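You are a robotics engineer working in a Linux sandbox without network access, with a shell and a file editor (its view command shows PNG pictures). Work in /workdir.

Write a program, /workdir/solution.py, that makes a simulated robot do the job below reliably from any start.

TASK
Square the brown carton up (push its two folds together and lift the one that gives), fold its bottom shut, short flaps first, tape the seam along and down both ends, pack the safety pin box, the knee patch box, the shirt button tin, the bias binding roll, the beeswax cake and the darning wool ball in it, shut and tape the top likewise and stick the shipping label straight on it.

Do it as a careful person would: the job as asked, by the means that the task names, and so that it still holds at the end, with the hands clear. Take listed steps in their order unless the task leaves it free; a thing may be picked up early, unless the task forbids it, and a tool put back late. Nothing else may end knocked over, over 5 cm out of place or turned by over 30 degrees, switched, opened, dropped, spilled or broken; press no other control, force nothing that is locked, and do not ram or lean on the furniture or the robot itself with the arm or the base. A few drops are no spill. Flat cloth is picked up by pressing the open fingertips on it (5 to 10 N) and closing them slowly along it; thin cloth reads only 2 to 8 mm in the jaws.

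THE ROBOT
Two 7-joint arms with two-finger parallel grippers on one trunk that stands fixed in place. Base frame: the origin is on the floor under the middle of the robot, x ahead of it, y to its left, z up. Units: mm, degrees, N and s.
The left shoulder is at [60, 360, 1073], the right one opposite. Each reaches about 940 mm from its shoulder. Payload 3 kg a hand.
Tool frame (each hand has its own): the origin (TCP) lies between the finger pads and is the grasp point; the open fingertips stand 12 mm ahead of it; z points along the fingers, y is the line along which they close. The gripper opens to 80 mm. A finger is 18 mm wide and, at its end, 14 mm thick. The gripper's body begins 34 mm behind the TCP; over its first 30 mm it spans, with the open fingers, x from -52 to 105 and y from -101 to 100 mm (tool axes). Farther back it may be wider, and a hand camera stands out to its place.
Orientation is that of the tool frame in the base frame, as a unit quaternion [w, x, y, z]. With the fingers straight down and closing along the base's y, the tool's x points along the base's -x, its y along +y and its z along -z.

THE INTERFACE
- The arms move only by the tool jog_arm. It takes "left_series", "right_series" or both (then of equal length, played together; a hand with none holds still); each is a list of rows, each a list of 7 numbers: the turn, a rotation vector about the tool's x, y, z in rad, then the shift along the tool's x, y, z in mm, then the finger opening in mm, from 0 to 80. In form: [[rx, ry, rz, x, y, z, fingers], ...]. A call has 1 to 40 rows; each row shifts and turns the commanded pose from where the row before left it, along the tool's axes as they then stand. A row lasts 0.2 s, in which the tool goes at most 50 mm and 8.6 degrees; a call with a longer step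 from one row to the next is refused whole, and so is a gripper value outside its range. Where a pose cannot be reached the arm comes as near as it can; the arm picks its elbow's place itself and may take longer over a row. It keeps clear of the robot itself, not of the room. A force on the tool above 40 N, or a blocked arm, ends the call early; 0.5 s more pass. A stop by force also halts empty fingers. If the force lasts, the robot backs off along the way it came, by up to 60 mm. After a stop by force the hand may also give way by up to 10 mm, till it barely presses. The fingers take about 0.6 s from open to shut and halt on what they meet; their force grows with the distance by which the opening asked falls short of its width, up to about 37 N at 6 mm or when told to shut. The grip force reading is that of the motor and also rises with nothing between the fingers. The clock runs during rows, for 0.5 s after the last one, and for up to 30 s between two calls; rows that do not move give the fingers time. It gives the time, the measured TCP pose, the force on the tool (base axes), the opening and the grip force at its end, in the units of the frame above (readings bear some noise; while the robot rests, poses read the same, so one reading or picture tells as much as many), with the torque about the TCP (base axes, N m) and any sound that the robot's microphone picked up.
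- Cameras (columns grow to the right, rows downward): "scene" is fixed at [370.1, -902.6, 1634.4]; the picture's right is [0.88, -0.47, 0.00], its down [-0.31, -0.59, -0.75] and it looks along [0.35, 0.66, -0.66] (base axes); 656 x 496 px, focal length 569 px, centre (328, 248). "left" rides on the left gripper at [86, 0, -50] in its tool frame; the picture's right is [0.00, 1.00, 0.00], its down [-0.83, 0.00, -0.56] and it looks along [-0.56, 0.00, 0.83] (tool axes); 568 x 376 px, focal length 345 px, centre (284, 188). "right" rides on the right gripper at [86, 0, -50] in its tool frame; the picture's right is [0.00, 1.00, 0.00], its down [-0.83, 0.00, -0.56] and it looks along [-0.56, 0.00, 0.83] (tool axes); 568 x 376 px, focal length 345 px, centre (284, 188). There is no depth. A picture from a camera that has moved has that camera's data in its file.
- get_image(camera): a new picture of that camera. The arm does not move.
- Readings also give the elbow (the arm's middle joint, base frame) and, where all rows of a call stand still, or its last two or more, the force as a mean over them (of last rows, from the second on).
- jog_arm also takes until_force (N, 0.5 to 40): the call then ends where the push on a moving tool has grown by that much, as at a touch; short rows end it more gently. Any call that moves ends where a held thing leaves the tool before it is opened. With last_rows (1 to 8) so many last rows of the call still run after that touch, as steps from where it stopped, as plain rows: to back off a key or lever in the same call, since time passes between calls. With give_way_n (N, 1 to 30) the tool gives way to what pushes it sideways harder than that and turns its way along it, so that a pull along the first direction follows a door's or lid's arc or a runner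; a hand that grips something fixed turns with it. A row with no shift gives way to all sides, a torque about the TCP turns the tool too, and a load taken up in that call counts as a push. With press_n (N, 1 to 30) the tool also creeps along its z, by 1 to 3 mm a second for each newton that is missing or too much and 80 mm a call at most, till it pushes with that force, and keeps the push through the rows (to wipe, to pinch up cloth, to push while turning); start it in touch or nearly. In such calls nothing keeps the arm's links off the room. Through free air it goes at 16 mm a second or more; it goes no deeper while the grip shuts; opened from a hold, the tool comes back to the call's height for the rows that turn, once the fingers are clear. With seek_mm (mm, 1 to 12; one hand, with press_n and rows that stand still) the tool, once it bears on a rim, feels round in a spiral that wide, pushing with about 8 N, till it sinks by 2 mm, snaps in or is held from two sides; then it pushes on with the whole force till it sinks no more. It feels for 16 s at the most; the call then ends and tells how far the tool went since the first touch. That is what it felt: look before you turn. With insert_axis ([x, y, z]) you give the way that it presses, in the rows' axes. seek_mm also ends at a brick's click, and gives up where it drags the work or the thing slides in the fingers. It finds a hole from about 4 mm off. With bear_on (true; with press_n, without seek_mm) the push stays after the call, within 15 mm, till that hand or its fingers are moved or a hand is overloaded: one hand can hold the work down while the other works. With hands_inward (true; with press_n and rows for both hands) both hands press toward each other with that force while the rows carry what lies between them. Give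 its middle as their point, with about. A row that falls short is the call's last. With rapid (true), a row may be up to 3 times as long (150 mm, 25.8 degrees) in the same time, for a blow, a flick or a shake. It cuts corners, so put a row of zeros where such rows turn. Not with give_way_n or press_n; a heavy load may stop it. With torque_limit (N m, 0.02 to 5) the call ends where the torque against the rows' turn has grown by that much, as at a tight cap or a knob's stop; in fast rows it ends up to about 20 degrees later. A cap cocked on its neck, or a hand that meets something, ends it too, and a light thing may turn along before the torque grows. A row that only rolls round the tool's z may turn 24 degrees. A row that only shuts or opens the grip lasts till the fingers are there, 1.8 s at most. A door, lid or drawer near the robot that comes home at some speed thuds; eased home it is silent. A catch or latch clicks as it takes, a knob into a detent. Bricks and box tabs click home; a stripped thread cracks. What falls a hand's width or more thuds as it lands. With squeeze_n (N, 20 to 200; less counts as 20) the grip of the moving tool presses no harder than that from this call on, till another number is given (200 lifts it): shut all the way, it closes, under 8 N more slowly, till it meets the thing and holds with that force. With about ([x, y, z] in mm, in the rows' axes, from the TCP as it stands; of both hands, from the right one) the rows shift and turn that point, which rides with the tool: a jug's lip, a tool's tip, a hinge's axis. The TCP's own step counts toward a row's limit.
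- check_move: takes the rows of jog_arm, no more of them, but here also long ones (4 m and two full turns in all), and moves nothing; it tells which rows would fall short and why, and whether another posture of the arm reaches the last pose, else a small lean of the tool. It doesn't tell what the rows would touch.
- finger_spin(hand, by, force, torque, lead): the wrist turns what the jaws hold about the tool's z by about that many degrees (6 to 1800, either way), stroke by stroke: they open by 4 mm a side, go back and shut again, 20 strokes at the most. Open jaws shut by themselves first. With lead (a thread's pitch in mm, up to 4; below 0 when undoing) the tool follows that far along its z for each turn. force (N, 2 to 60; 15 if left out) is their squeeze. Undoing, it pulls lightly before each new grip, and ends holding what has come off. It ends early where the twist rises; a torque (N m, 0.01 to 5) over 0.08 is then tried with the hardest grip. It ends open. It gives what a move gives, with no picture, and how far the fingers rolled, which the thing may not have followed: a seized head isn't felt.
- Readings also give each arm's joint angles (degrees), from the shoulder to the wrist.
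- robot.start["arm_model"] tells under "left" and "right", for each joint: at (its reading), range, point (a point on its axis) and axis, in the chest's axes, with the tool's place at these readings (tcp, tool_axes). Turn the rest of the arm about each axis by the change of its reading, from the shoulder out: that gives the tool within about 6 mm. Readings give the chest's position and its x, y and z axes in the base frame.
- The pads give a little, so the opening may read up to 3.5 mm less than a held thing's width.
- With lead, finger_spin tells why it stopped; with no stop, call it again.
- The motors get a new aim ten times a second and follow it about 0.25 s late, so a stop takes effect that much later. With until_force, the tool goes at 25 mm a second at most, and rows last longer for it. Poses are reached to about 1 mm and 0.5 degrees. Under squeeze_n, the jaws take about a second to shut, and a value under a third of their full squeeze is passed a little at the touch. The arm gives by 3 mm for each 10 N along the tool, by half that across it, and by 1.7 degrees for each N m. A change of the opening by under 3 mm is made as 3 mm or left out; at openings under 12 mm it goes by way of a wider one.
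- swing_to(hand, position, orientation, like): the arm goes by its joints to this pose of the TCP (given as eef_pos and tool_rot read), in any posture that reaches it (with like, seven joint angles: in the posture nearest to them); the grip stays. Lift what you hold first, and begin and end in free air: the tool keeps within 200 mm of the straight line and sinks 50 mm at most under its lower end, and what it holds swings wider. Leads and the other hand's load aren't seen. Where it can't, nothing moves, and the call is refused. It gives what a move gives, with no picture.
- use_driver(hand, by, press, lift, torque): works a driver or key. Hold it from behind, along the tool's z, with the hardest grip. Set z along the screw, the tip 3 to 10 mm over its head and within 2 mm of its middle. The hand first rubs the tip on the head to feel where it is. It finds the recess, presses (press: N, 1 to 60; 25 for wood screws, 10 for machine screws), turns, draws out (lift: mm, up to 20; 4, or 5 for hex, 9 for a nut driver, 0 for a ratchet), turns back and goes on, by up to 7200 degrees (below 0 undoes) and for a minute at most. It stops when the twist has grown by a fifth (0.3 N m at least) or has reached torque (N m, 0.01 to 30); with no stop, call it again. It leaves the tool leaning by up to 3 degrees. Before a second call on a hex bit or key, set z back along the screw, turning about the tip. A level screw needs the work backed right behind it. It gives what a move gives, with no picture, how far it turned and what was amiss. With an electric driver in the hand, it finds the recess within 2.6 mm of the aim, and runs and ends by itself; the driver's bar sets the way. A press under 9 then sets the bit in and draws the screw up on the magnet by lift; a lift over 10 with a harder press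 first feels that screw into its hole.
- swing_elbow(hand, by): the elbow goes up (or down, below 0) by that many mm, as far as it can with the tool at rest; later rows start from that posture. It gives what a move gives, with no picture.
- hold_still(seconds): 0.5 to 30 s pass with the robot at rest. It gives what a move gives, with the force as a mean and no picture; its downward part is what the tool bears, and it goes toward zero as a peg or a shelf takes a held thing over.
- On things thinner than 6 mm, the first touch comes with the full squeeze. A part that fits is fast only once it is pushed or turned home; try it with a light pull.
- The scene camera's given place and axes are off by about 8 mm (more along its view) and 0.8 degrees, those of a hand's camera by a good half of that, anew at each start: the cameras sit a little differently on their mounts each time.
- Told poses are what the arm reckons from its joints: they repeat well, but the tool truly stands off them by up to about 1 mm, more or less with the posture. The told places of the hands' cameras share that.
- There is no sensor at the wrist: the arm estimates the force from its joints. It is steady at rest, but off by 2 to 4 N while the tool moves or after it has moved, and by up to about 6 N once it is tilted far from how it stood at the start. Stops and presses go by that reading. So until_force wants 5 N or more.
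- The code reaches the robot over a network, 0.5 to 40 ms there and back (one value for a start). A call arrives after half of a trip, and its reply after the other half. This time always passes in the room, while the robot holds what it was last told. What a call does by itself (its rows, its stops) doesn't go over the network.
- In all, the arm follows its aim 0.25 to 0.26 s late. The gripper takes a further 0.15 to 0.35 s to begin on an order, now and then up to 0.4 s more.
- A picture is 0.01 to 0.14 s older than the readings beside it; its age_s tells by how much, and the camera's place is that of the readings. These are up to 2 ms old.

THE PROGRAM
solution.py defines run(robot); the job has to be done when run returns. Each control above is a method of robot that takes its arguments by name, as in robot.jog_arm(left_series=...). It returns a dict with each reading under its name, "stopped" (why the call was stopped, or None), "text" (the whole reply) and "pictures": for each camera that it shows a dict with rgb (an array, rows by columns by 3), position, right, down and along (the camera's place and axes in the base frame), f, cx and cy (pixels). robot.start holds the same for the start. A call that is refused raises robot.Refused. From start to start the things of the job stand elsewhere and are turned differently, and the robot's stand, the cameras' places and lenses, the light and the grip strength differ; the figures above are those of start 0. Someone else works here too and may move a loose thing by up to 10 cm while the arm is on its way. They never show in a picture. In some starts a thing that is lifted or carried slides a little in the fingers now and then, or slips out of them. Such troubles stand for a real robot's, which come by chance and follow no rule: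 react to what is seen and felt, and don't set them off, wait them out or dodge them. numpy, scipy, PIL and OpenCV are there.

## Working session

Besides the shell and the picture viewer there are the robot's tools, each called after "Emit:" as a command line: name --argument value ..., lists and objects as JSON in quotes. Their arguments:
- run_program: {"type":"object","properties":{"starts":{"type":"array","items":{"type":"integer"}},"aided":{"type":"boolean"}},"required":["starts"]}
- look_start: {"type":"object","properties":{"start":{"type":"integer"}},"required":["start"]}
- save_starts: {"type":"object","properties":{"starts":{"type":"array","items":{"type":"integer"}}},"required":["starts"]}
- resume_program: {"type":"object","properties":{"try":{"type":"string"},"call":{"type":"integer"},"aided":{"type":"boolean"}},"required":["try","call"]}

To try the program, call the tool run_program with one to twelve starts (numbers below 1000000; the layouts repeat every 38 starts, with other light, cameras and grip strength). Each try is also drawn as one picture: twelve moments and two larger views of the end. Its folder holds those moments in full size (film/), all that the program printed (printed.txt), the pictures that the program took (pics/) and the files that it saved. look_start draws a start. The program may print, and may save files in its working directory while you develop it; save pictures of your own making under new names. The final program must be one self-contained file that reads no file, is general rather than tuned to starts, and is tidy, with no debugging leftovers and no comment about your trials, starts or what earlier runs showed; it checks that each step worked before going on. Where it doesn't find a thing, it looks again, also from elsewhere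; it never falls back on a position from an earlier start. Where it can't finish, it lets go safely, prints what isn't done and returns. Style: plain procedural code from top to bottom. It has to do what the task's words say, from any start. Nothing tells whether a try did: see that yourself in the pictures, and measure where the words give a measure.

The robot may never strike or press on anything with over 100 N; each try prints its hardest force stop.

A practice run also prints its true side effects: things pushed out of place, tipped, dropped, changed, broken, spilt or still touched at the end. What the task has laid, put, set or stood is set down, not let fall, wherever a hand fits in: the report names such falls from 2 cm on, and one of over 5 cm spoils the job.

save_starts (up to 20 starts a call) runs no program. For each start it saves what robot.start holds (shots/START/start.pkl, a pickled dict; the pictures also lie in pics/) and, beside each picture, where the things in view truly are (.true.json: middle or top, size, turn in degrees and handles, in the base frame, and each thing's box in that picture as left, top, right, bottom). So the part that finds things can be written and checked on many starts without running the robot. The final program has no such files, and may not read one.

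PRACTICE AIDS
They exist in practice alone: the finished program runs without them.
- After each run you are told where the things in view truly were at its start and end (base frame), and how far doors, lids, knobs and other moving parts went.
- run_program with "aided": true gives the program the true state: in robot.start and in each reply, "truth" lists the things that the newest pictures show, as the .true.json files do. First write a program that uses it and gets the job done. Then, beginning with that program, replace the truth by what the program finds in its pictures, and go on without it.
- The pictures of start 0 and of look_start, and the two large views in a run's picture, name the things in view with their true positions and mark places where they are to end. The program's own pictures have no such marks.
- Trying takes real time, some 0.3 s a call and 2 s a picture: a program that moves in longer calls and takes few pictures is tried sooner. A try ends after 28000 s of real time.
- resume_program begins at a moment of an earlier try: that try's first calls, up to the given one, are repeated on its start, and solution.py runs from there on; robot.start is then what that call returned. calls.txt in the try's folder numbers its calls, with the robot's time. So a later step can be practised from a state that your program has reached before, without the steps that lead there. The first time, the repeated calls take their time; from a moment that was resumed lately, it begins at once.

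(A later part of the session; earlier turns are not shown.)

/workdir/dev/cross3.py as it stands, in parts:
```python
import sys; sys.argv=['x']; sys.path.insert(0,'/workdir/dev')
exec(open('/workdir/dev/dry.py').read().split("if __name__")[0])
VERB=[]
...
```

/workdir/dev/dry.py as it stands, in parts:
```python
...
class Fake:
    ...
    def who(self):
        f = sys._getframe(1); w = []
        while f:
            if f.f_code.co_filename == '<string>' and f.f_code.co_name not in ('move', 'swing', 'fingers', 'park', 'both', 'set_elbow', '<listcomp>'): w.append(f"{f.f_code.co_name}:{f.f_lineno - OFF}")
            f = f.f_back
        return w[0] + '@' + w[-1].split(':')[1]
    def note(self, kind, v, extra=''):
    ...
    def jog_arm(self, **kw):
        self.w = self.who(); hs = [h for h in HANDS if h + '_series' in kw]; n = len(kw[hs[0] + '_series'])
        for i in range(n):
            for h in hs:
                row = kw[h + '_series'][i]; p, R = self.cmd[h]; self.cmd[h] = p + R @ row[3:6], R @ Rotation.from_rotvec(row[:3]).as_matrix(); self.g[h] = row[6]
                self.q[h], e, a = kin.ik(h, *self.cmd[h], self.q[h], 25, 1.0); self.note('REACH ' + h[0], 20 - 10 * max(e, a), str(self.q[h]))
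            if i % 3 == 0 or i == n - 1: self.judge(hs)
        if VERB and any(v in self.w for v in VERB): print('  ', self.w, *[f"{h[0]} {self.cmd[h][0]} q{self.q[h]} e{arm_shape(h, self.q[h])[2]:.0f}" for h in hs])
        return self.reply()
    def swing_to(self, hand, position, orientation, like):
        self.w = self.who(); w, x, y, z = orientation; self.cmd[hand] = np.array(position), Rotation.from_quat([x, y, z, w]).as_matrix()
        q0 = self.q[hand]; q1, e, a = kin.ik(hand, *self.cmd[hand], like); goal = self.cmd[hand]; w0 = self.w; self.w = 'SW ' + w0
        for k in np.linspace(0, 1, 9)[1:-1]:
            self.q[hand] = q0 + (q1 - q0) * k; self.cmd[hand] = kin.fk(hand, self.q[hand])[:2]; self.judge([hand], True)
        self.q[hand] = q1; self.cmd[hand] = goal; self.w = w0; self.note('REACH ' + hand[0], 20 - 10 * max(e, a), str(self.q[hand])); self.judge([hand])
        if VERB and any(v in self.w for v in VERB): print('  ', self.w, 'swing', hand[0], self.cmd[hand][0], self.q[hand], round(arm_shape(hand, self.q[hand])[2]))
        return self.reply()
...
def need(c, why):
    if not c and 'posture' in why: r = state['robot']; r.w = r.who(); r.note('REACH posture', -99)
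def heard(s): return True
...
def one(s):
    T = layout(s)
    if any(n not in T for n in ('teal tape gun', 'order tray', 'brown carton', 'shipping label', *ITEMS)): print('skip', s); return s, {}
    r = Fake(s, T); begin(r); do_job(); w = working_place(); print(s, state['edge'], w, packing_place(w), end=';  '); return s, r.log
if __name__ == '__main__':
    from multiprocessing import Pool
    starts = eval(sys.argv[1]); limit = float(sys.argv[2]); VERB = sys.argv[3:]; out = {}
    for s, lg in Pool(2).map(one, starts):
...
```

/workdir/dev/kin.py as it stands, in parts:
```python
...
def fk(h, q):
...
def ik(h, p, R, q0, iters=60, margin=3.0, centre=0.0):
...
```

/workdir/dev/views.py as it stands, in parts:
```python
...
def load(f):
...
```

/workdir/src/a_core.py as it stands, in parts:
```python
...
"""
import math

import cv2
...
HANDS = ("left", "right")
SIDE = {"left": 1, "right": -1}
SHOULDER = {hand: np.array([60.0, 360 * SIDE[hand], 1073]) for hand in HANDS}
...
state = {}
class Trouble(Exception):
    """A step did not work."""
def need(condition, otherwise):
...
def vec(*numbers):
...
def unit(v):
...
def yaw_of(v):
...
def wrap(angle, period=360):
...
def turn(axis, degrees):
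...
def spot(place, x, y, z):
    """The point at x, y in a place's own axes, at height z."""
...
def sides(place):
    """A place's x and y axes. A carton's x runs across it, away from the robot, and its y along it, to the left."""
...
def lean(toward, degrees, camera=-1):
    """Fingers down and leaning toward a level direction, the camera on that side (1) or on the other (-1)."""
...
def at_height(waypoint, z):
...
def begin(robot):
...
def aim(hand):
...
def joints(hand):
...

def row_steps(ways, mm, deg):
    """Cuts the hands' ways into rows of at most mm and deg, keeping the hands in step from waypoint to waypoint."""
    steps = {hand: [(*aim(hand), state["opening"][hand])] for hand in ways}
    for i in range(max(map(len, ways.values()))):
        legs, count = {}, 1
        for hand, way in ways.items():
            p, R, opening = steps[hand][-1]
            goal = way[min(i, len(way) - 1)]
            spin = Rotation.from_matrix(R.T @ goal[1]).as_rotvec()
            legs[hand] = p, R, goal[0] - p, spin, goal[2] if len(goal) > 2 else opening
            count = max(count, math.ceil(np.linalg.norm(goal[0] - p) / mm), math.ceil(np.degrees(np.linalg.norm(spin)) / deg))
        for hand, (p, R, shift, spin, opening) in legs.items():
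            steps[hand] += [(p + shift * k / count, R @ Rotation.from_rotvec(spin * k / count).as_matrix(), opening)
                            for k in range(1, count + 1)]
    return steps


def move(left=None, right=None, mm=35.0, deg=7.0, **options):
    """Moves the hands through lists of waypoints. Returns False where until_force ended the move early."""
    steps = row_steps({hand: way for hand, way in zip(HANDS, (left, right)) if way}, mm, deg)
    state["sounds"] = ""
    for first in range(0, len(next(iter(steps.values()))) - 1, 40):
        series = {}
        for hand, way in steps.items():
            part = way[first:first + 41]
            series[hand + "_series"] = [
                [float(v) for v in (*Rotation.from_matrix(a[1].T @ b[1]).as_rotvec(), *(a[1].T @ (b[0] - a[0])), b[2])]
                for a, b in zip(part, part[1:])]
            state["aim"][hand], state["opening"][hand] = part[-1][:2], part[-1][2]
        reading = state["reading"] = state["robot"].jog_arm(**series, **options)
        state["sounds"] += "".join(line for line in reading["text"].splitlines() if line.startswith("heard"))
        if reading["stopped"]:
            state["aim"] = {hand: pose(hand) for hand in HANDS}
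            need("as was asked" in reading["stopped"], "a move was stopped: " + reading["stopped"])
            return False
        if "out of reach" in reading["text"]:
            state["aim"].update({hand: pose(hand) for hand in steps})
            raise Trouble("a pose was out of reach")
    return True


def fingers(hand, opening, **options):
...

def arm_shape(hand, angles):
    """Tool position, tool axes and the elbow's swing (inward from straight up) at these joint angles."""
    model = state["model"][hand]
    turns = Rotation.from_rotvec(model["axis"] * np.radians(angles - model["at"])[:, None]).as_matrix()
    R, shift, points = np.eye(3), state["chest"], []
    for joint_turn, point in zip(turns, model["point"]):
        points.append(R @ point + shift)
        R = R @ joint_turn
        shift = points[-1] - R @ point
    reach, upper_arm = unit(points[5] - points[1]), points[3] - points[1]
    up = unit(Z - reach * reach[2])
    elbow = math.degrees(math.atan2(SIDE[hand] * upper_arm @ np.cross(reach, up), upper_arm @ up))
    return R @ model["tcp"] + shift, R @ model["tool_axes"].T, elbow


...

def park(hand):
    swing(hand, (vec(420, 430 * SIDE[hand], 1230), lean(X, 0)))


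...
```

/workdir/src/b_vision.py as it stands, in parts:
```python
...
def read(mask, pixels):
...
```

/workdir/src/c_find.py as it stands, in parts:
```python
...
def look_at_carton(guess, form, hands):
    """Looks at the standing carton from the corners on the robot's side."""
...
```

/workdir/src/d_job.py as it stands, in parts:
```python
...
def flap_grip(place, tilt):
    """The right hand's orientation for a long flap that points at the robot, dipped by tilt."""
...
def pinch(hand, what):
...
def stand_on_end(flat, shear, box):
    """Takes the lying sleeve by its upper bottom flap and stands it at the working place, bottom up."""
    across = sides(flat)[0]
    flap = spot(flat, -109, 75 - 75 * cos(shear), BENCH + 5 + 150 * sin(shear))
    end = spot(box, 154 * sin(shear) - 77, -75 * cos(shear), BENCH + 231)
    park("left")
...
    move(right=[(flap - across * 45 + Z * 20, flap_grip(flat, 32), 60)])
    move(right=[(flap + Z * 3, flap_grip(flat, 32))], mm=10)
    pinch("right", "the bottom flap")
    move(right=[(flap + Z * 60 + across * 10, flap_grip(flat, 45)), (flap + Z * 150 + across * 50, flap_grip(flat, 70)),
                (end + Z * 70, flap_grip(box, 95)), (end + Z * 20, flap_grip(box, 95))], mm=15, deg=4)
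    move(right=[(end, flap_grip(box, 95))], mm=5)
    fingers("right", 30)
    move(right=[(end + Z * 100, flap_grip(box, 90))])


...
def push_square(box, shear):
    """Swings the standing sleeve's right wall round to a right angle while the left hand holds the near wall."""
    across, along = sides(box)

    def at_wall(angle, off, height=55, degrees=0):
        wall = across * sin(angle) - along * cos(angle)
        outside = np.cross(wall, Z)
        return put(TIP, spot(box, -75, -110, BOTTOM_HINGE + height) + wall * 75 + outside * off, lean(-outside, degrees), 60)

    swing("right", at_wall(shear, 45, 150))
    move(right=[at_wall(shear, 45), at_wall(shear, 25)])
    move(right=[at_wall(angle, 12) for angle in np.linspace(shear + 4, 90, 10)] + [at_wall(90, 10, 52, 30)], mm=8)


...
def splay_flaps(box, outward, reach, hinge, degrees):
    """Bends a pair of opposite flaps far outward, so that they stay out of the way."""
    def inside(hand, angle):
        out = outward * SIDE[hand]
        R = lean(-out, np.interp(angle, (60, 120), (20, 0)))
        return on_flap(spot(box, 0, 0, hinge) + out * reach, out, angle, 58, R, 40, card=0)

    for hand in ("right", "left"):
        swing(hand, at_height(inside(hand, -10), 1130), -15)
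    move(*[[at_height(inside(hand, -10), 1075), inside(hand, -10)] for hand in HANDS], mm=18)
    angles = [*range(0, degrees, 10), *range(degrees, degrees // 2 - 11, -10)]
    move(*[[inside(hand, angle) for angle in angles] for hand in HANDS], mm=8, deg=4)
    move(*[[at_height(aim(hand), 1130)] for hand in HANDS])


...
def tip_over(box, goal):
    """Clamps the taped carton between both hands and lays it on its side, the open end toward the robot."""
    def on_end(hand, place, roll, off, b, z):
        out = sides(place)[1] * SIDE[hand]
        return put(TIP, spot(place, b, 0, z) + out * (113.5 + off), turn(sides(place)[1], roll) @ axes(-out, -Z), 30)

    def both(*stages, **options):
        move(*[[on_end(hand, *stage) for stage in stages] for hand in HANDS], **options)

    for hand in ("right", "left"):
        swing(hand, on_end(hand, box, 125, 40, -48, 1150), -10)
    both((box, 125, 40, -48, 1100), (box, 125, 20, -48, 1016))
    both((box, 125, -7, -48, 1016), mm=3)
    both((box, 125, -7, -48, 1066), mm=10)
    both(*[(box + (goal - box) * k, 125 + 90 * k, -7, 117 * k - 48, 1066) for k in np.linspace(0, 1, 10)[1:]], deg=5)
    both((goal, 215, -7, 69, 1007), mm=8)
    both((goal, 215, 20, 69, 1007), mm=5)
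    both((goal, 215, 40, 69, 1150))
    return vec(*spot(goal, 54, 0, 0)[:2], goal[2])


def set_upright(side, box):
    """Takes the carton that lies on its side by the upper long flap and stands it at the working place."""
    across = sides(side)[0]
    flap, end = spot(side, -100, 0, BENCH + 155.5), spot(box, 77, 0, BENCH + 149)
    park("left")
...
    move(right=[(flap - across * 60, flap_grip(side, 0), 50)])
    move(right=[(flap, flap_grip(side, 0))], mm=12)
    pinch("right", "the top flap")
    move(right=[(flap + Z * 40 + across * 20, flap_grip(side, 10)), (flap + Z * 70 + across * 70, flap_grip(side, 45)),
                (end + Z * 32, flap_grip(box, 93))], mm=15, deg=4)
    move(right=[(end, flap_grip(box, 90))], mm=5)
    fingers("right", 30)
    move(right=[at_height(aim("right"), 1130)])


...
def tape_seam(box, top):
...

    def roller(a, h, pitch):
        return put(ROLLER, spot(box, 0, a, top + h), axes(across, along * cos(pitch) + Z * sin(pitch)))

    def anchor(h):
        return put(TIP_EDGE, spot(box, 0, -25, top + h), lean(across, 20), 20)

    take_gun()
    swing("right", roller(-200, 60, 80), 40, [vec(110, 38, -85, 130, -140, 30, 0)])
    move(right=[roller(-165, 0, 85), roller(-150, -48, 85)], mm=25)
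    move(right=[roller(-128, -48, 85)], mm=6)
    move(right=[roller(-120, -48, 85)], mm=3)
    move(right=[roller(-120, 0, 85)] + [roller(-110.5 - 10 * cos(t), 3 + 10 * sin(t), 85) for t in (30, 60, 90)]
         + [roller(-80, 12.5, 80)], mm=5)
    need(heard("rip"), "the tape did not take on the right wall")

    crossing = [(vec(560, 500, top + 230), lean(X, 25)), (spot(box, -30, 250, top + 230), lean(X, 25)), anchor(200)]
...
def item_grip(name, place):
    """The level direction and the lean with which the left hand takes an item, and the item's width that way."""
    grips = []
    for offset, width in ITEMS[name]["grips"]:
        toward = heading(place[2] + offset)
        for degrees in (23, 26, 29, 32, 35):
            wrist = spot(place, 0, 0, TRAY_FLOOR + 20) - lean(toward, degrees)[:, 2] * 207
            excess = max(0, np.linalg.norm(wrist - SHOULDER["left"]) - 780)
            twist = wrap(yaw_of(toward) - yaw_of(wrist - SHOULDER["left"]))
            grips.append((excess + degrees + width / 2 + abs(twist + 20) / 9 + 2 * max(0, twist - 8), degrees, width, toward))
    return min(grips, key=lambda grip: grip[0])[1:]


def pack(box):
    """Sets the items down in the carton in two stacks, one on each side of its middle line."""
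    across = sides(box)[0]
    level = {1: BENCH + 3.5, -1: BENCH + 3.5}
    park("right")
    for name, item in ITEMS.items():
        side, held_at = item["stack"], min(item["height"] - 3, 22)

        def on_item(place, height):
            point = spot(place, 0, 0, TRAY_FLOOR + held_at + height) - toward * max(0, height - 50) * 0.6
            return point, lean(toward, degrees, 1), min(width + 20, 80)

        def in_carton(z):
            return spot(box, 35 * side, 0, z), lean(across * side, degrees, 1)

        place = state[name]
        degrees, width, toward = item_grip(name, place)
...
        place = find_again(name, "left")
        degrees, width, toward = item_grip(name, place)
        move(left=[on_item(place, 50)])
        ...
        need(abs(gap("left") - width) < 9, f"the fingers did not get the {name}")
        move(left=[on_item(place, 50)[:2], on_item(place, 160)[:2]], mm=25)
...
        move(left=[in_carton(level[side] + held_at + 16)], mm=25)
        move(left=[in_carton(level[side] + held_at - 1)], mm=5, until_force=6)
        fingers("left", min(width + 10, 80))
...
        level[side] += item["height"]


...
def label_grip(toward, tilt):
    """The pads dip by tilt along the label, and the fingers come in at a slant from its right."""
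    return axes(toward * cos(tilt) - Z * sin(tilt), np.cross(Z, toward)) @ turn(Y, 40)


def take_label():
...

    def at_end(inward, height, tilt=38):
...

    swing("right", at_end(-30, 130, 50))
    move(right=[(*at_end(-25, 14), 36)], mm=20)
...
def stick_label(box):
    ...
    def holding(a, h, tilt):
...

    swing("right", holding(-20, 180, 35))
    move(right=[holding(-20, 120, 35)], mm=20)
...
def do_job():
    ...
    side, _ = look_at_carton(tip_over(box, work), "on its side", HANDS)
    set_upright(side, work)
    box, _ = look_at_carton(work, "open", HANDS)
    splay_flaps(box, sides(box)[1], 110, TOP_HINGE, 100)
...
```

```bash
cd /workdir && export OMP_NUM_THREADS=1 && cat > dev/track.py <<'EOF'
import pickle, glob, sys, numpy as np
sys.path.insert(0,'/workdir/dev')
import kin
exec(open('/workdir/src/a_core.py').read())
np.set_printoptions(precision=0, suppress=True, linewidth=200)
class R: start=pickle.load(open('/workdir/shots/0/start.pkl','rb'))
begin(R)
st=pickle.load(open('/workdir/runs/064_start8/states.pkl','rb')); ks=sorted(st)
for a,b in zip(ks,ks[1:]):
    ra,rb=pickle.loads(st[a])[2],pickle.loads(st[b])[2]
    for h in HANDS:
        qa,qb=np.array(ra[h+'_joint angles']),np.array(rb[h+'_joint angles'])
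        if np.abs(qa-qb).max()<35: continue
        pa,Ra=kin.fk(h,qa)[:2]; pb,Rb=kin.fk(h,qb)[:2]; q=qa; w=Rotation.from_matrix(Ra.T@Rb).as_rotvec()
        for k in np.linspace(0,1,40): q=kin.ik(h,pa+(pb-pa)*k,Ra@Rotation.from_rotvec(w*k).as_matrix(),q,25,1.)[0]
        d=arm_shape(h,q)[2]-arm_shape(h,qb)[2]
        if abs(d)>8 or np.abs(q-qb).max()>40: print(b,h[0],qa,qb,q,round(arm_shape(h,qa)[2]),round(arm_shape(h,qb)[2]),round(arm_shape(h,q)[2]))
        else: print(b,h[0],round(d),end='; ')
EOF
python3 dev/track.py
```

```text
11 l 0; 17 r [  11.   60.   12.   26.  -11.   94. -110.] [  25.    0.   13.  136.   77.   -2. -166.] [ 22.  72.  99.   7. -90.  97. -97.] 169 0 82
18 r [  25.    0.   13.  136.   77.   -2. -166.] [ 106.   42.  -77.  128.  138.   33. -198.] [ 100.   32.  -70.  127.  140.   27. -208.] 0 41 30
21 r [ 106.   42.  -77.  128.  138.   34. -198.] [  44.   61.  -58.   24.   50.  107. -104.] [  46.   61.  -62.   28.   52.  106. -105.] 41 -127 56
29 r 5; 30 l 0; 32 l 0; 35 r 1; 36 r 5; 39 l 2; 51 l -8; 55 l 0; 56 l 0; 58 l 0; 61 l 1; 61 r 0; 66 r 0; 70 r -8; 80 l -1; 87 l 7; 113 l 2; 114 r -1; 115 r [  61.  -25.  -42.  127. -141.   28.  -58.] [ 58.  23. -72.  86.  22.  87. -21.] [ 163.   -8. -163.  104. -163.  -32. -200.] -20 26 -3
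116 l [ -38.  -10.   14.  104.   14.   64. -115.] [-25.  20.   7. 132.  95. 104.  30.] [ 101.  -98.  -99.  114. -163.  -32. -114.] 3 -2 -93
127 l [-25.  20.   7. 132.  95. 104.  30.] [  -6.   10.   17.  120.   49.   52. -109.] [ 163.   -3. -163.   95.  163.  -32.   31.] -2 -3 -1
127 r 0; 129 l -1; 129 r -2; 134 l 0; 134 r -1; 141 l 0; 141 r [ 29.  34. -36.  94. 103. 105.  93.] [  54.    7.   -4.  137. -128.   65.   63.] [-37.  98.  81. 143. 163. 102.  -2.] 19 1 -97
145 r -2; 150 r 0; 151 l 0; 154 r 1; 158 l 0; 160 r 0; 161 l 1; 165 r -1; 167 l [   4.   28.   15.   78.   10.   79. -105.] [ -42.   43.   47.  106.  -31.   27. -198.] [ -33.   37.   36.  107.  -15.   24. -208.] -7 -29 -21
169 l [ -42.   43.   47.  106.  -31.   27. -198.] [  5.  36.  33.  95. -48.  64. -61.] [ 20.  32.  14.  96. -37.  59. -67.] -30 -19 -7
172 l -3; 175 l [ -25.   51.   38.   85.  -45.   34. -160.] [ 8. 34. 24. 98. 13. 52. 81.] [ -33.   98.   98.  107.  -88.   83. -208.] -29 -13 -101
178 l [ 7. 24. 25. 89. 14. 70. 85.] [ -56.   33.   51.  124.  -36.   18. -188.] [  7.  20.  -7. 124.  40.  19. 118.] -10 -25 3
180 l [ -56.   33.   51.  124.  -36.   18. -188.] [ -3.  38.  44.  94. -53.  70. -60.] [ 12.  32.  24.  95. -41.  63. -65.] -25 -26 -13
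183 l -2; 186 l [ -50.   57.   56.   92.  -50.   38. -187.] [ 0. 34. 33. 97.  7. 54. 85.] [ -32.   98.  101.  107.  -87.   86. -208.] -44 -18 -103
189 l [-1. 26. 35. 89.  9. 69. 88.] [ -42.   32.   33.  114.  -43.   20. -149.] [ 75.  81. -99. 114. 114.  67. 118.] -15 -17 86
191 l [ -42.   32.   33.  114.  -44.   20. -149.] [ -2.  36.  43.  93. -50.  71. -62.] [  8.  32.  30.  94. -42.  67. -65.] -17 -24 -15
194 l -2; 196 l [ -28.   61.   43.   69.  -51.   43. -157.] [ 1. 32. 32. 96.  9. 57. 85.] [ -31.   98.  105.  105.  -84.   89. -208.] -36 -16 -105
201 l [ 1. 26. 32. 88. 11. 70. 87.] [-28.  52.  60.  67.  -8.  88. -98.] [146. -73. -89.  65. -39.  96. -84.] -14 -45 -80
201 r 0; 207 r -3; 209 l 1; 211 l -1; 212 r 0; 216 l 1; 230 l 2; 235 r 0; 237 r 0; 245 r [  4.  17.  -5. 103.   2.  61.  -8.] [-110.   30.  123.  139. -156.   41. -134.] [-73. -72.  76. 136. 163.  31.  -6.] 2 -28 75
248 r 0; 260 l [-25.  27.  56. 102. -22.  62. -52.] [-61.  21.  36.  87.  24.  94.  64.] [ -67.   98.  137.   85.  -59.  124. -208.] -23 -13 -132
261 r -1; 272 l -1; 274 l -5; 288 r 0; 289 l 3; 290 r [  88.   82.  -78.   54.  -21.   36. -151.] [  69.  -26.  -50.  135. -148.   40.  -52.] [ 119.   30. -100.  153.   38.  -32. -182.] 75 -23 30
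291 l [-50. -21.  28. 119.  22.  57. -30.] [-53.  40.  67. 101.  -0.  66. -97.] [ -27.   24.   33.  100.   25.   70. -113.] 13 -38 -13
294 r [  65.  -24.  -46.  135. -147.   38.  -50.] [ 126.  -25. -113.   85.  -23.   85.    6.] [ 44.  19. -54.  85.  16.  83. -17.] -20 -27 18
300 r [ 126.  -28. -117.  100.  -27.   68.   10.] [  58.  -51.  -84.  140. -150.   12.  -84.] [ 148.    5. -163.  159.  -42.  -32. -166.] -27 -52 1
302 r [  58.  -51.  -84.  140. -150.   12.  -84.] [ 74. -46. -73. 138. -80.  62.  85.] [  47.    8.  -47.  107. -163.  -32. -117.] -52 -48 6
303 l 0; 303 r [ 74. -46. -73. 138. -80.  62.  85.] [  57.  -64.  -83.  146. -105.   28.  -45.] [  56.  -46.  -84.  144. -103.   13.  -38.] -48 -64 -47
319 r 1; 331 l 1; 
```

```bash
cd /workdir && export OMP_NUM_THREADS=1 && python3 - <<'EOF'
def rep(a,b,n=1):
    global s
    assert s.count(a)>=1, a
    s=s.replace(a,b)
p='src/a_core.py'; s=open(p).read()
a=s.index('def arm_shape'); b=s.index('def park')
s=s[:a]+'''def arm_shape(hand, angles, goal):
    """How far the tool is from a pose at these joint angles, how each joint changes that, and the elbow's inward swing."""
    model = state["model"][hand]
    turns = Rotation.from_rotvec(model["axis"] * np.radians(angles - model["at"])[:, None]).as_matrix()
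    R, shift, points, spindles = np.eye(3), state["chest"], [], []
    for joint_turn, point, axis in zip(turns, model["point"], model["axis"]):
        points.append(R @ point + shift)
        spindles.append(R @ axis)
        R = R @ joint_turn
        shift = points[-1] - R @ point
    tcp, points, spindles = R @ model["tcp"] + shift, np.array(points), np.array(spindles)
    miss = np.r_[tcp - goal[0], 200 * Rotation.from_matrix(R @ model["tool_axes"].T @ goal[1].T).as_rotvec()]
    slope = np.radians(np.hstack([np.cross(spindles, tcp - points), 200 * spindles]).T)
    reach, upper_arm = unit(points[5] - points[1]), points[3] - points[1]
    up = unit(Z - reach * reach[2])
    return miss, slope, math.degrees(math.atan2(SIDE[hand] * upper_arm @ np.cross(reach, up), upper_arm @ up))


def postures(hand, goal, elbow):
    """Sets of joint angles that reach a pose with the elbow near that swing."""
    low, high = state["model"][hand]["range"].T

    def misses(angles):
        miss, _, swung = arm_shape(hand, angles, goal)
        return np.r_[miss, wrap(swung - elbow) / 20, (angles - (low + high) / 2) / 500]

    bearing = yaw_of(goal[0] - 200 * goal[1][:, 2] - SHOULDER[hand]) * -SIDE[hand]
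    found = []
    for twist, roll in itertools.product((-100, 0, 100), (-130, 40)):
        seed = np.clip(vec(bearing, 15, 0, 95, twist, 70, roll), low + 9, high - 9)
        fit = least_squares(misses, seed, bounds=(low + 8, high - 8), ftol=1e-4, max_nfev=40)
        mirrored = np.r_[wrap(fit.x[0] + 180), -fit.x[1], wrap(fit.x[2] + 180), fit.x[3:]]
        for angles in (fit.x, mirrored):
            if np.linalg.norm(fit.fun[:6]) < 2 and all(np.abs(angles - other).max() > 5 for other in found):
                found.append(angles)
    return found


def comfort(hand, angles, way, elbow):
    """How well a posture suits a way: joints that stay clear of their stops, an elbow that ends near its swing."""
    low, high = state["model"][hand]["range"].T
    room, travel = 25, np.abs(angles - joints(hand))[:3].max()
    for goal in row_steps({hand: way}, 25, 6, {hand: way[0]})[hand]:
        for _ in range(2):
            miss, slope, swung = arm_shape(hand, angles, goal)
            angles = angles - slope.T @ np.linalg.solve(slope @ slope.T + 0.02 * np.eye(6), miss)
        room = min(room, *(angles - low), *(high - angles), 30 - 3 * np.linalg.norm(miss))
    return room - abs(wrap(swung - elbow)) / 4 - travel / 30


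def swing(hand, goal, then=(), elbow=0):
    """Takes a hand through free air to a pose by its joints, in a posture that suits the way it then has to go."""
    choices = []
    for change in (0, 25, -25, 50, -50):
        choices += [(comfort(hand, angles, [goal, *then], elbow), list(angles)) for angles in postures(hand, goal, elbow + change)]
        if choices and max(choices)[0] > 12:
            break
    need(choices, "no posture reaches a pose")
    x, y, z, w = Rotation.from_matrix(goal[1]).as_quat()
    state["reading"] = state["robot"].swing_to(hand=hand, position=goal[0].tolist(), orientation=[w, x, y, z], like=max(choices)[1])
    state["aim"][hand] = goal[:2]
    need(not state["reading"]["stopped"], "a swing was stopped")


'''+s[b:]
rep("import math\n","import itertools\nimport math\n")
rep("def row_steps(ways, mm, deg):","def row_steps(ways, mm, deg, starts):")
rep('steps = {hand: [(*aim(hand), state["opening"][hand])] for hand in ways}','steps = {hand: [(*starts[hand][:2], state["opening"][hand])] for hand in ways}')
rep("if way}, mm, deg)",'if way}, mm, deg, state["aim"])')
open(p,'w').write(s)

p='src/d_job.py'; s=open(p).read()
rep('''    swing("right", (flap - across * 50 + Z * 150, flap_grip(flat, 50)))
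    move(right=[(flap - across * 45 + Z * 20, flap_grip(flat, 32), 60)])
    move(right=[(flap + Z * 3, flap_grip(flat, 32))], mm=10)
    pinch("right", "the bottom flap")
    move(right=[(flap + Z * 60 + across * 10, flap_grip(flat, 45)), (flap + Z * 150 + across * 50, flap_grip(flat, 70)),
                (end + Z * 70, flap_grip(box, 95)), (end + Z * 20, flap_grip(box, 95))], mm=15, deg=4)
''','''    way = [(flap - across * 45 + Z * 20, flap_grip(flat, 32), 60), (flap + Z * 3, flap_grip(flat, 32)),
           (flap + Z * 60 + across * 10, flap_grip(flat, 45)), (flap + Z * 150 + across * 50, flap_grip(flat, 70)),
           (end + Z * 70, flap_grip(box, 95)), (end + Z * 20, flap_grip(box, 95))]
    swing("right", (flap - across * 50 + Z * 150, flap_grip(flat, 50)), way)
    move(right=way[:1])
    move(right=way[1:2], mm=10)
    pinch("right", "the bottom flap")
    move(right=way[2:], mm=15, deg=4)
''')
rep('''    swing("right", (flap - across * 70 + Z * 110, flap_grip(side, 35)))
    move(right=[(flap - across * 60, flap_grip(side, 0), 50)])
    move(right=[(flap, flap_grip(side, 0))], mm=12)
    pinch("right", "the top flap")
    move(right=[(flap + Z * 40 + across * 20, flap_grip(side, 10)), (flap + Z * 70 + across * 70, flap_grip(side, 45)),
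                (end + Z * 32, flap_grip(box, 93))], mm=15, deg=4)
''','''    way = [(flap - across * 60, flap_grip(side, 0), 50), (flap, flap_grip(side, 0)),
           (flap + Z * 40 + across * 20, flap_grip(side, 10)), (flap + Z * 70 + across * 70, flap_grip(side, 45)),
           (end + Z * 32, flap_grip(box, 93))]
    swing("right", (flap - across * 70 + Z * 110, flap_grip(side, 35)), way)
    move(right=way[:1])
    move(right=way[1:2], mm=12)
    pinch("right", "the top flap")
    move(right=way[2:], mm=15, deg=4)
''')
rep('''    move(right=[(end, flap_grip(box, 90))], mm=5)
    fingers("right", 30)
    move(right=[at_height(aim("right"), 1130)])''','''    move(right=[(end, flap_grip(box, 90))], mm=5)
    fingers("right", 30)
    move(right=[(end + Z * 45, flap_grip(box, 90)), (end + Z * 100 - across * 60, flap_grip(box, 90))])''')
rep('''swing("right", roller(-200, 60, 80), 40, [vec(110, 38, -85, 130, -140, 30, 0)])''','''swing("right", roller(-200, 60, 80), [roller(-120, -48, 85), roller(-110, 12, 85), roller(0, 11, 55), roller(108, 10, 0)], 40)''')
rep('swing(hand, at_height(inside(hand, -10), 1130), -15)','swing(hand, at_height(inside(hand, -10), 1130), [inside(hand, -10), inside(hand, degrees)], -15)')
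rep('swing(hand, on_end(hand, box, 125, 40, -48, 1150), -10)','swing(hand, on_end(hand, box, 125, 40, -48, 1150), [on_end(hand, box, 125, 0, -48, 1016), on_end(hand, goal, 215, 0, 69, 1007)], -10)')
rep('2 * max(0, twist - 8)','2 * max(0, twist + 5)')
rep('''            return spot(box, 35 * side, 0, z), lean(across * side, degrees, 1)''','''            return spot(box, 35 * side, 0, z) + along * max(0, z - 1065), lean(across * side, degrees, 1)''')
rep('''    across = sides(box)[0]
    level =''','''    across, along = sides(box)
    level =''')
rep('swing("left", on_item(place, 160))','swing("left", on_item(place, 210), [on_item(place, 0)])')
rep('on_item(place, 160)[:2]','on_item(place, 220)[:2]')
rep('''        swing("left", in_carton(1075))
        move(left=[in_carton(level[side] + held_at + 16)], mm=25)''','''        swing("left", in_carton(1135), [in_carton(1065), in_carton(900)])
        move(left=[in_carton(1065), in_carton(level[side] + held_at + 16)], mm=25)''')
rep('move(left=[in_carton(1075)], mm=20)','move(left=[in_carton(1065), in_carton(1135)], mm=20)')
rep('swing("right", at_end(-30, 130, 50))','swing("right", at_end(-30, 130, 50), [at_end(-25, 14), at_end(-10, 50, 30)])')
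rep('swing("right", holding(-20, 180, 35))','swing("right", holding(-60, 160, 35), [holding(-15, 85, 35), holding(-42, 34, 58)])')
rep('@ turn(Y, 40)','@ turn(Y, 35)')
rep('''    set_upright(side, work)
    box, _ = look_at_carton(work, "open", HANDS)''','''    upright = vec(max(state["edge"] + 55, 600), *work[1:])
    set_upright(side, upright)
    box, _ = look_at_carton(upright, "open", HANDS)''')
open(p,'w').write(s)
p='dev/dry.py'; s=open(p).read()
rep("arm_shape(h, self.q[h])[2]","arm_shape(h, self.q[h], self.cmd[h])[2]"); rep("arm_shape(hand, self.q[hand])[2]","arm_shape(hand, self.q[hand], self.cmd[hand])[2]")
rep("    if not c and 'posture' in why: r = state['robot']; r.w = r.who(); r.note('REACH posture', -99)","    if not c and 'posture' in why: r = state['robot']; r.w = r.who(); print('NO POSTURE', r.s, r.w); raise Trouble(why)")
rep("begin(r); do_job(); w","begin(r)\n    try: do_job()\n    except Trouble: pass\n    w")
rep("'park', 'both',","'park', 'both', 'need',")
open(p,'w').write(s)
EOF
time python3 dev/dry.py "[0,1,3,5,9,11,34,33]" 5 | cut -c1-350
```

```text
1 484 [600. -35.   3.] [600. -35.  55.];  NO POSTURE 3 pack:422@517
3 584 [666. -10.   5.] [649. -10.  55.];  9 380 [600. -10.   5.] [600. -10.  55.];  34 535 [ 617. -100.   -3.] [ 600. -120.   55.];  0 536 [618. -50.   1.] [601. -70.  55.];  5 484 [600. -70.  -0.] [600. -70.  55.];  11 532 [614.  42.   9.] [600.  42.  55.];  33 385 [600. -10.   5.] [600. -10.  55.];  stand_on_end:130@492      REACH r    -479 [-56.
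stand_on_end:130@492      slack r       2 j6 [-56. -19.  91. 169.  23. -32. -77.]  1: [0]
stand_on_end:131@492      REACH r    -539 [-69. -25. 100. 164.  15. -32. -70.]  1: [0]
stand_on_end:131@492      slack r       2 j6 [-61. -41.  82. 166. -31. -32. -28.]  1: [0]
pinch:116@492             REACH r    -544 [-73. -26. 102. 163.  15. -32. -70.]  1: [0]
pinch:116@492             slack r       2 j6 [-73. -26. 102. 163.  15. -32. -70.]  1: [0]
stand_on_end:133@492      REACH r     -11 [-78. -23. 104. 156.   0. -32. -63.]  1: [0]
stand_on_end:133@492      slack r       2 j6 [-78. -23. 104. 156.   0. -32. -63.]  1: [0]
fold_shut:231@497         arms          4 body/fing  8: [0, 1, 3, 5, 9]
tape_seam:371@499         arms        -31 fore2/fore2  6: [34, 5, 0, 1, 9]
tape_seam:372@499         arms        -37 fore2/fore2  7: [34, 5, 0, 1, 9]
tape_seam:374@499         arms        -37 fore2/fore2  7: [34, 5, 0, 1, 9]
tape_seam:375@499         arms        -40 fore2/fore2  7: [34, 5, 0, 1, 9]
tape_seam:377@499         arms        -39 fore2/fore2  7: [34, 5, 0, 1, 9]
tape_seam:378@499         arms        -37 fore2/fore2  7: [34, 5, 0, 1, 9]
tape_seam:379@499         arms        -21 fore2/fore2  4: [34, 5, 0, 1]
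SW pack:422@517           obs l       -27 CARTON/tip  2: [5, 0]
pack:426@517              slack l       2 j7 [  85.   -6.  -81.  158.   13.    0. -208.]  1: [9]
pack:427@517              slack l       2 j7 [  85.   -6.  -81.  158.   13.    0. -208.]  1: [9]
SW pack:430@517           obs l       -36 CARTON/tip  2: [5, 0]
fold_shut:231@528         arms          4 body/fing  4: [0, 1, 11, 34]
tape_seam:371@530         arms        -17 fore2/fore2  2: [34, 5]
tape_seam:372@530         arms        -22 fore2/fore2  3: [34, 5, 0]
tape_seam:374@530         arms        -22 fore2/fore2  3: [34, 5, 0]
tape_seam:375@530         arms        -24 fore2/fore2  4: [34, 5, 0, 1]
tape_seam:377@530         arms        -24 fore2/fore2  4: [34, 5, 0, 1]
tape_seam:378@530         arms        -22 fore2/fore2  4: [34, 5, 0, 1]
tape_seam:379@530         arms        -12 fore2/fore2  2: [34, 5]
take_label:454@534        slack r       4 j4 [-35. -28.  -6. 172.  85.  51. -23.]  1: [33]
real	1m43.442s
user	3m14.610s
sys	0m0.114s
```

```bash
cd /workdir; wc -l src/*.py; cat src/a_core.py
```

```text
  279 src/a_core.py
  211 src/b_vision.py
  100 src/c_find.py
  538 src/d_job.py
   46 src/dev_log.py
   19 src/dev_survey.py
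 1193 total
"""Squares a flat carton up, shuts and tapes its bottom, packs it, shuts and tapes its top and labels it.

Units are mm, degrees and N. A pose is (position, rotation matrix) in the base frame, a waypoint is a pose
with an optional finger opening, and a place is (x, y, yaw) of a thing on the bench.
"""
import itertools
import math

import cv2
import numpy as np
from scipy import ndimage
from scipy.optimize import least_squares
from scipy.spatial.transform import Rotation

X, Y, Z = np.eye(3)
HANDS = ("left", "right")
SIDE = {"left": 1, "right": -1}
SHOULDER = {hand: np.array([60.0, 360 * SIDE[hand], 1073]) for hand in HANDS}

BENCH = 880.0
TRAY_FLOOR = BENCH + 5
LABEL_LEVEL = BENCH + 75
BOTTOM_HINGE, BOTTOM = BENCH + 163.5, BENCH + 168     # short flaps' creases and the shut face, bottom up
TOP_HINGE, TOP = BENCH + 91.5, BENCH + 95             # the same, upright

# Points and directions in the tool frame
TIP = np.array([0.0, 0.0, 12.0])
TIP_EDGE = np.array([-9.0, 0.0, 12.0])                # the fingertips' edge away from the camera
ROLLER = np.array([-185.5, -31.5, 14.5])              # the held tape gun's roller
CAMERA_AT = np.array([86.0, 0.0, -50.0])
CAMERA_ALONG = np.array([-0.563, 0.0, 0.8265])

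ROUND = range(0, 360, 10)
ITEMS = {   # grips: the directions, in the item's axes, along which the fingers may lie, and its width between them
    "safety pin box": dict(height=22, stack=1, grips=[(0, 44), (90, 62), (180, 44), (270, 62)]),
    "knee patch box": dict(height=26, stack=-1, grips=[(0, 48), (90, 66), (180, 48), (270, 66)]),
    "shirt button tin": dict(height=24, stack=1, grips=[(yaw, 50) for yaw in ROUND]),
    "bias binding roll": dict(height=28, stack=-1, grips=[(yaw, 50) for yaw in ROUND]),
    "beeswax cake": dict(height=22, stack=-1, grips=[(yaw, 42) for yaw in range(30, 360, 60)]),
    "darning wool ball": dict(height=32, stack=1, grips=[(yaw, 52) for yaw in ROUND]),
}

CELL = 4                                              # the map of the bench that pictures are laid on
MAP_X, MAP_Y = np.arange(300, 1040, CELL), np.arange(-800, 720, CELL)

state = {}


class Trouble(Exception):
    """A step did not work."""


def need(condition, otherwise):
    if not condition:
        raise Trouble(otherwise)


# ---------------------------------------------------------------- geometry

def sin(degrees):
    return math.sin(math.radians(degrees))


def cos(degrees):
    return math.cos(math.radians(degrees))


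def vec(*numbers):
    return np.array(numbers, float)


def unit(v):
    return v / np.linalg.norm(v)


def heading(yaw):
    return vec(cos(yaw), sin(yaw), 0)


def yaw_of(v):
    return math.degrees(math.atan2(v[1], v[0]))


def wrap(angle, period=360):
    return (angle + period / 2) % period - period / 2


def turn(axis, degrees):
    return Rotation.from_rotvec(unit(axis) * math.radians(degrees)).as_matrix()


def spot(place, x, y, z):
    """The point at x, y in a place's own axes, at height z."""
    return vec(place[0], place[1], z) + heading(place[2]) * x + heading(place[2] + 90) * y


def sides(place):
    """A place's x and y axes. A carton's x runs across it, away from the robot, and its y along it, to the left."""
    return heading(place[2]), heading(place[2] + 90)


def axes(z, x):
    """The tool's orientation with these z and x axes."""
    return np.column_stack([x, np.cross(z, x), z])


def lean(toward, degrees, camera=-1):
    """Fingers down and leaning toward a level direction, the camera on that side (1) or on the other (-1)."""
    return axes(toward * sin(degrees) - Z * cos(degrees), camera * (toward * cos(degrees) + Z * sin(degrees)))


def put(local, point, R, *opening):
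    """The waypoint that puts a point of the tool frame at a point of the room."""
    return (point - R @ np.asarray(local, float), R, *opening)


def shifted(waypoint, by):
    return (waypoint[0] + by, *waypoint[1:])


def at_height(waypoint, z):
    return shifted(waypoint, Z * (z - waypoint[0][2]))


# ---------------------------------------------------------------- moving the arms

def begin(robot):
    state.clear()
    state.update(robot=robot, reading=robot.start, chest=np.array(robot.start["chest position"], float))
    state["model"] = {hand: {key: np.array(value, float) for key, value in robot.start["arm_model"][hand].items()}
                      for hand in HANDS}
    state["aim"] = {hand: pose(hand) for hand in HANDS}
    state["opening"] = {hand: 80.0 for hand in HANDS}
    state["mount"] = {hand: np.zeros(6) for hand in HANDS}
    state.update(flaps=np.zeros(4), holding=None)


def pose(hand):
    w, x, y, z = state["reading"][hand + "_tool_rot"]
    return np.array(state["reading"][hand + "_eef_pos"], float), Rotation.from_quat([x, y, z, w]).as_matrix()


def aim(hand):
    return state["aim"][hand]


def force(hand):
    return np.array(state["reading"][hand + "_ft_force"], float)


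def gap(hand):
    return state["reading"][hand + "_finger_gap"]


def joints(hand):
    return np.array(state["reading"][hand + "_joint angles"], float)


def heard(sound):
    return sound in state["sounds"]


def row_steps(ways, mm, deg, starts):
    """Cuts the hands' ways into rows of at most mm and deg, keeping the hands in step from waypoint to waypoint."""
    steps = {hand: [(*starts[hand][:2], state["opening"][hand])] for hand in ways}
    for i in range(max(map(len, ways.values()))):
        legs, count = {}, 1
        for hand, way in ways.items():
            p, R, opening = steps[hand][-1]
            goal = way[min(i, len(way) - 1)]
            spin = Rotation.from_matrix(R.T @ goal[1]).as_rotvec()
            legs[hand] = p, R, goal[0] - p, spin, goal[2] if len(goal) > 2 else opening
            count = max(count, math.ceil(np.linalg.norm(goal[0] - p) / mm), math.ceil(np.degrees(np.linalg.norm(spin)) / deg))
        for hand, (p, R, shift, spin, opening) in legs.items():
            steps[hand] += [(p + shift * k / count, R @ Rotation.from_rotvec(spin * k / count).as_matrix(), opening)
                            for k in range(1, count + 1)]
    return steps


def move(left=None, right=None, mm=35.0, deg=7.0, **options):
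    """Moves the hands through lists of waypoints. Returns False where until_force ended the move early."""
    steps = row_steps({hand: way for hand, way in zip(HANDS, (left, right)) if way}, mm, deg, state["aim"])
    state["sounds"] = ""
    for first in range(0, len(next(iter(steps.values()))) - 1, 40):
        series = {}
        for hand, way in steps.items():
            part = way[first:first + 41]
            series[hand + "_series"] = [
                [float(v) for v in (*Rotation.from_matrix(a[1].T @ b[1]).as_rotvec(), *(a[1].T @ (b[0] - a[0])), b[2])]
                for a, b in zip(part, part[1:])]
            state["aim"][hand], state["opening"][hand] = part[-1][:2], part[-1][2]
        reading = state["reading"] = state["robot"].jog_arm(**series, **options)
        state["sounds"] += "".join(line for line in reading["text"].splitlines() if line.startswith("heard"))
        if reading["stopped"]:
            state["aim"] = {hand: pose(hand) for hand in HANDS}
            need("as was asked" in reading["stopped"], "a move was stopped: " + reading["stopped"])
            return False
        if "out of reach" in reading["text"]:
            state["aim"].update({hand: pose(hand) for hand in steps})
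            raise Trouble("a pose was out of reach")
    return True


def fingers(hand, opening, **options):
    move(**{hand: [(*aim(hand), opening)] * (4 if opening else 1)}, **options)


def arm_shape(hand, angles, goal):
    """How far the tool is from a pose at these joint angles, how each joint changes that, and the elbow's inward swing."""
    model = state["model"][hand]
    turns = Rotation.from_rotvec(model["axis"] * np.radians(angles - model["at"])[:, None]).as_matrix()
    R, shift, points, spindles = np.eye(3), state["chest"], [], []
    for joint_turn, point, axis in zip(turns, model["point"], model["axis"]):
        points.append(R @ point + shift)
        spindles.append(R @ axis)
        R = R @ joint_turn
        shift = points[-1] - R @ point
    tcp, points, spindles = R @ model["tcp"] + shift, np.array(points), np.array(spindles)
    miss = np.r_[tcp - goal[0], 200 * Rotation.from_matrix(R @ model["tool_axes"].T @ goal[1].T).as_rotvec()]
    slope = np.radians(np.hstack([np.cross(spindles, tcp - points), 200 * spindles]).T)
    reach, upper_arm = unit(points[5] - points[1]), points[3] - points[1]
    up = unit(Z - reach * reach[2])
    return miss, slope, math.degrees(math.atan2(SIDE[hand] * upper_arm @ np.cross(reach, up), upper_arm @ up))


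def postures(hand, goal, elbow):
    """Sets of joint angles that reach a pose with the elbow near that swing."""
    low, high = state["model"][hand]["range"].T

    def misses(angles):
        miss, _, swung = arm_shape(hand, angles, goal)
        return np.r_[miss, wrap(swung - elbow) / 20, (angles - (low + high) / 2) / 500]

    bearing = yaw_of(goal[0] - 200 * goal[1][:, 2] - SHOULDER[hand]) * -SIDE[hand]
    found = []
    for twist, roll in itertools.product((-100, 0, 100), (-130, 40)):
        seed = np.clip(vec(bearing, 15, 0, 95, twist, 70, roll), low + 9, high - 9)
        fit = least_squares(misses, seed, bounds=(low + 8, high - 8), ftol=1e-4, max_nfev=40)
        mirrored = np.r_[wrap(fit.x[0] + 180), -fit.x[1], wrap(fit.x[2] + 180), fit.x[3:]]
        for angles in (fit.x, mirrored):
            if np.linalg.norm(fit.fun[:6]) < 2 and all(np.abs(angles - other).max() > 5 for other in found):
                found.append(angles)
    return found


def comfort(hand, angles, way, elbow):
    """How well a posture suits a way: joints that stay clear of their stops, an elbow that ends near its swing."""
    low, high = state["model"][hand]["range"].T
    room, travel = 25, np.abs(angles - joints(hand))[:3].max()
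    for goal in row_steps({hand: way}, 25, 6, {hand: way[0]})[hand]:
        for _ in range(2):
            miss, slope, swung = arm_shape(hand, angles, goal)
            angles = angles - slope.T @ np.linalg.solve(slope @ slope.T + 0.02 * np.eye(6), miss)
        room = min(room, *(angles - low), *(high - angles), 30 - 3 * np.linalg.norm(miss))
    return room - abs(wrap(swung - elbow)) / 4 - travel / 30


def swing(hand, goal, then=(), elbow=0):
    """Takes a hand through free air to a pose by its joints, in a posture that suits the way it then has to go."""
    choices = []
    for change in (0, 25, -25, 50, -50):
        choices += [(comfort(hand, angles, [goal, *then], elbow), list(angles)) for angles in postures(hand, goal, elbow + change)]
        if choices and max(choices)[0] > 12:
            break
    need(choices, "no posture reaches a pose")
    x, y, z, w = Rotation.from_matrix(goal[1]).as_quat()
    state["reading"] = state["robot"].swing_to(hand=hand, position=goal[0].tolist(), orientation=[w, x, y, z], like=max(choices)[1])
    state["aim"][hand] = goal[:2]
    need(not state["reading"]["stopped"], "a swing was stopped")


def park(hand):
    swing(hand, (vec(420, 430 * SIDE[hand], 1230), lean(X, 0)))


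def viewpoint(target, distance, R):
    """The pose with this orientation from which the hand's camera looks straight at a point."""
    return put(CAMERA_AT + CAMERA_ALONG * distance, target, R)
```

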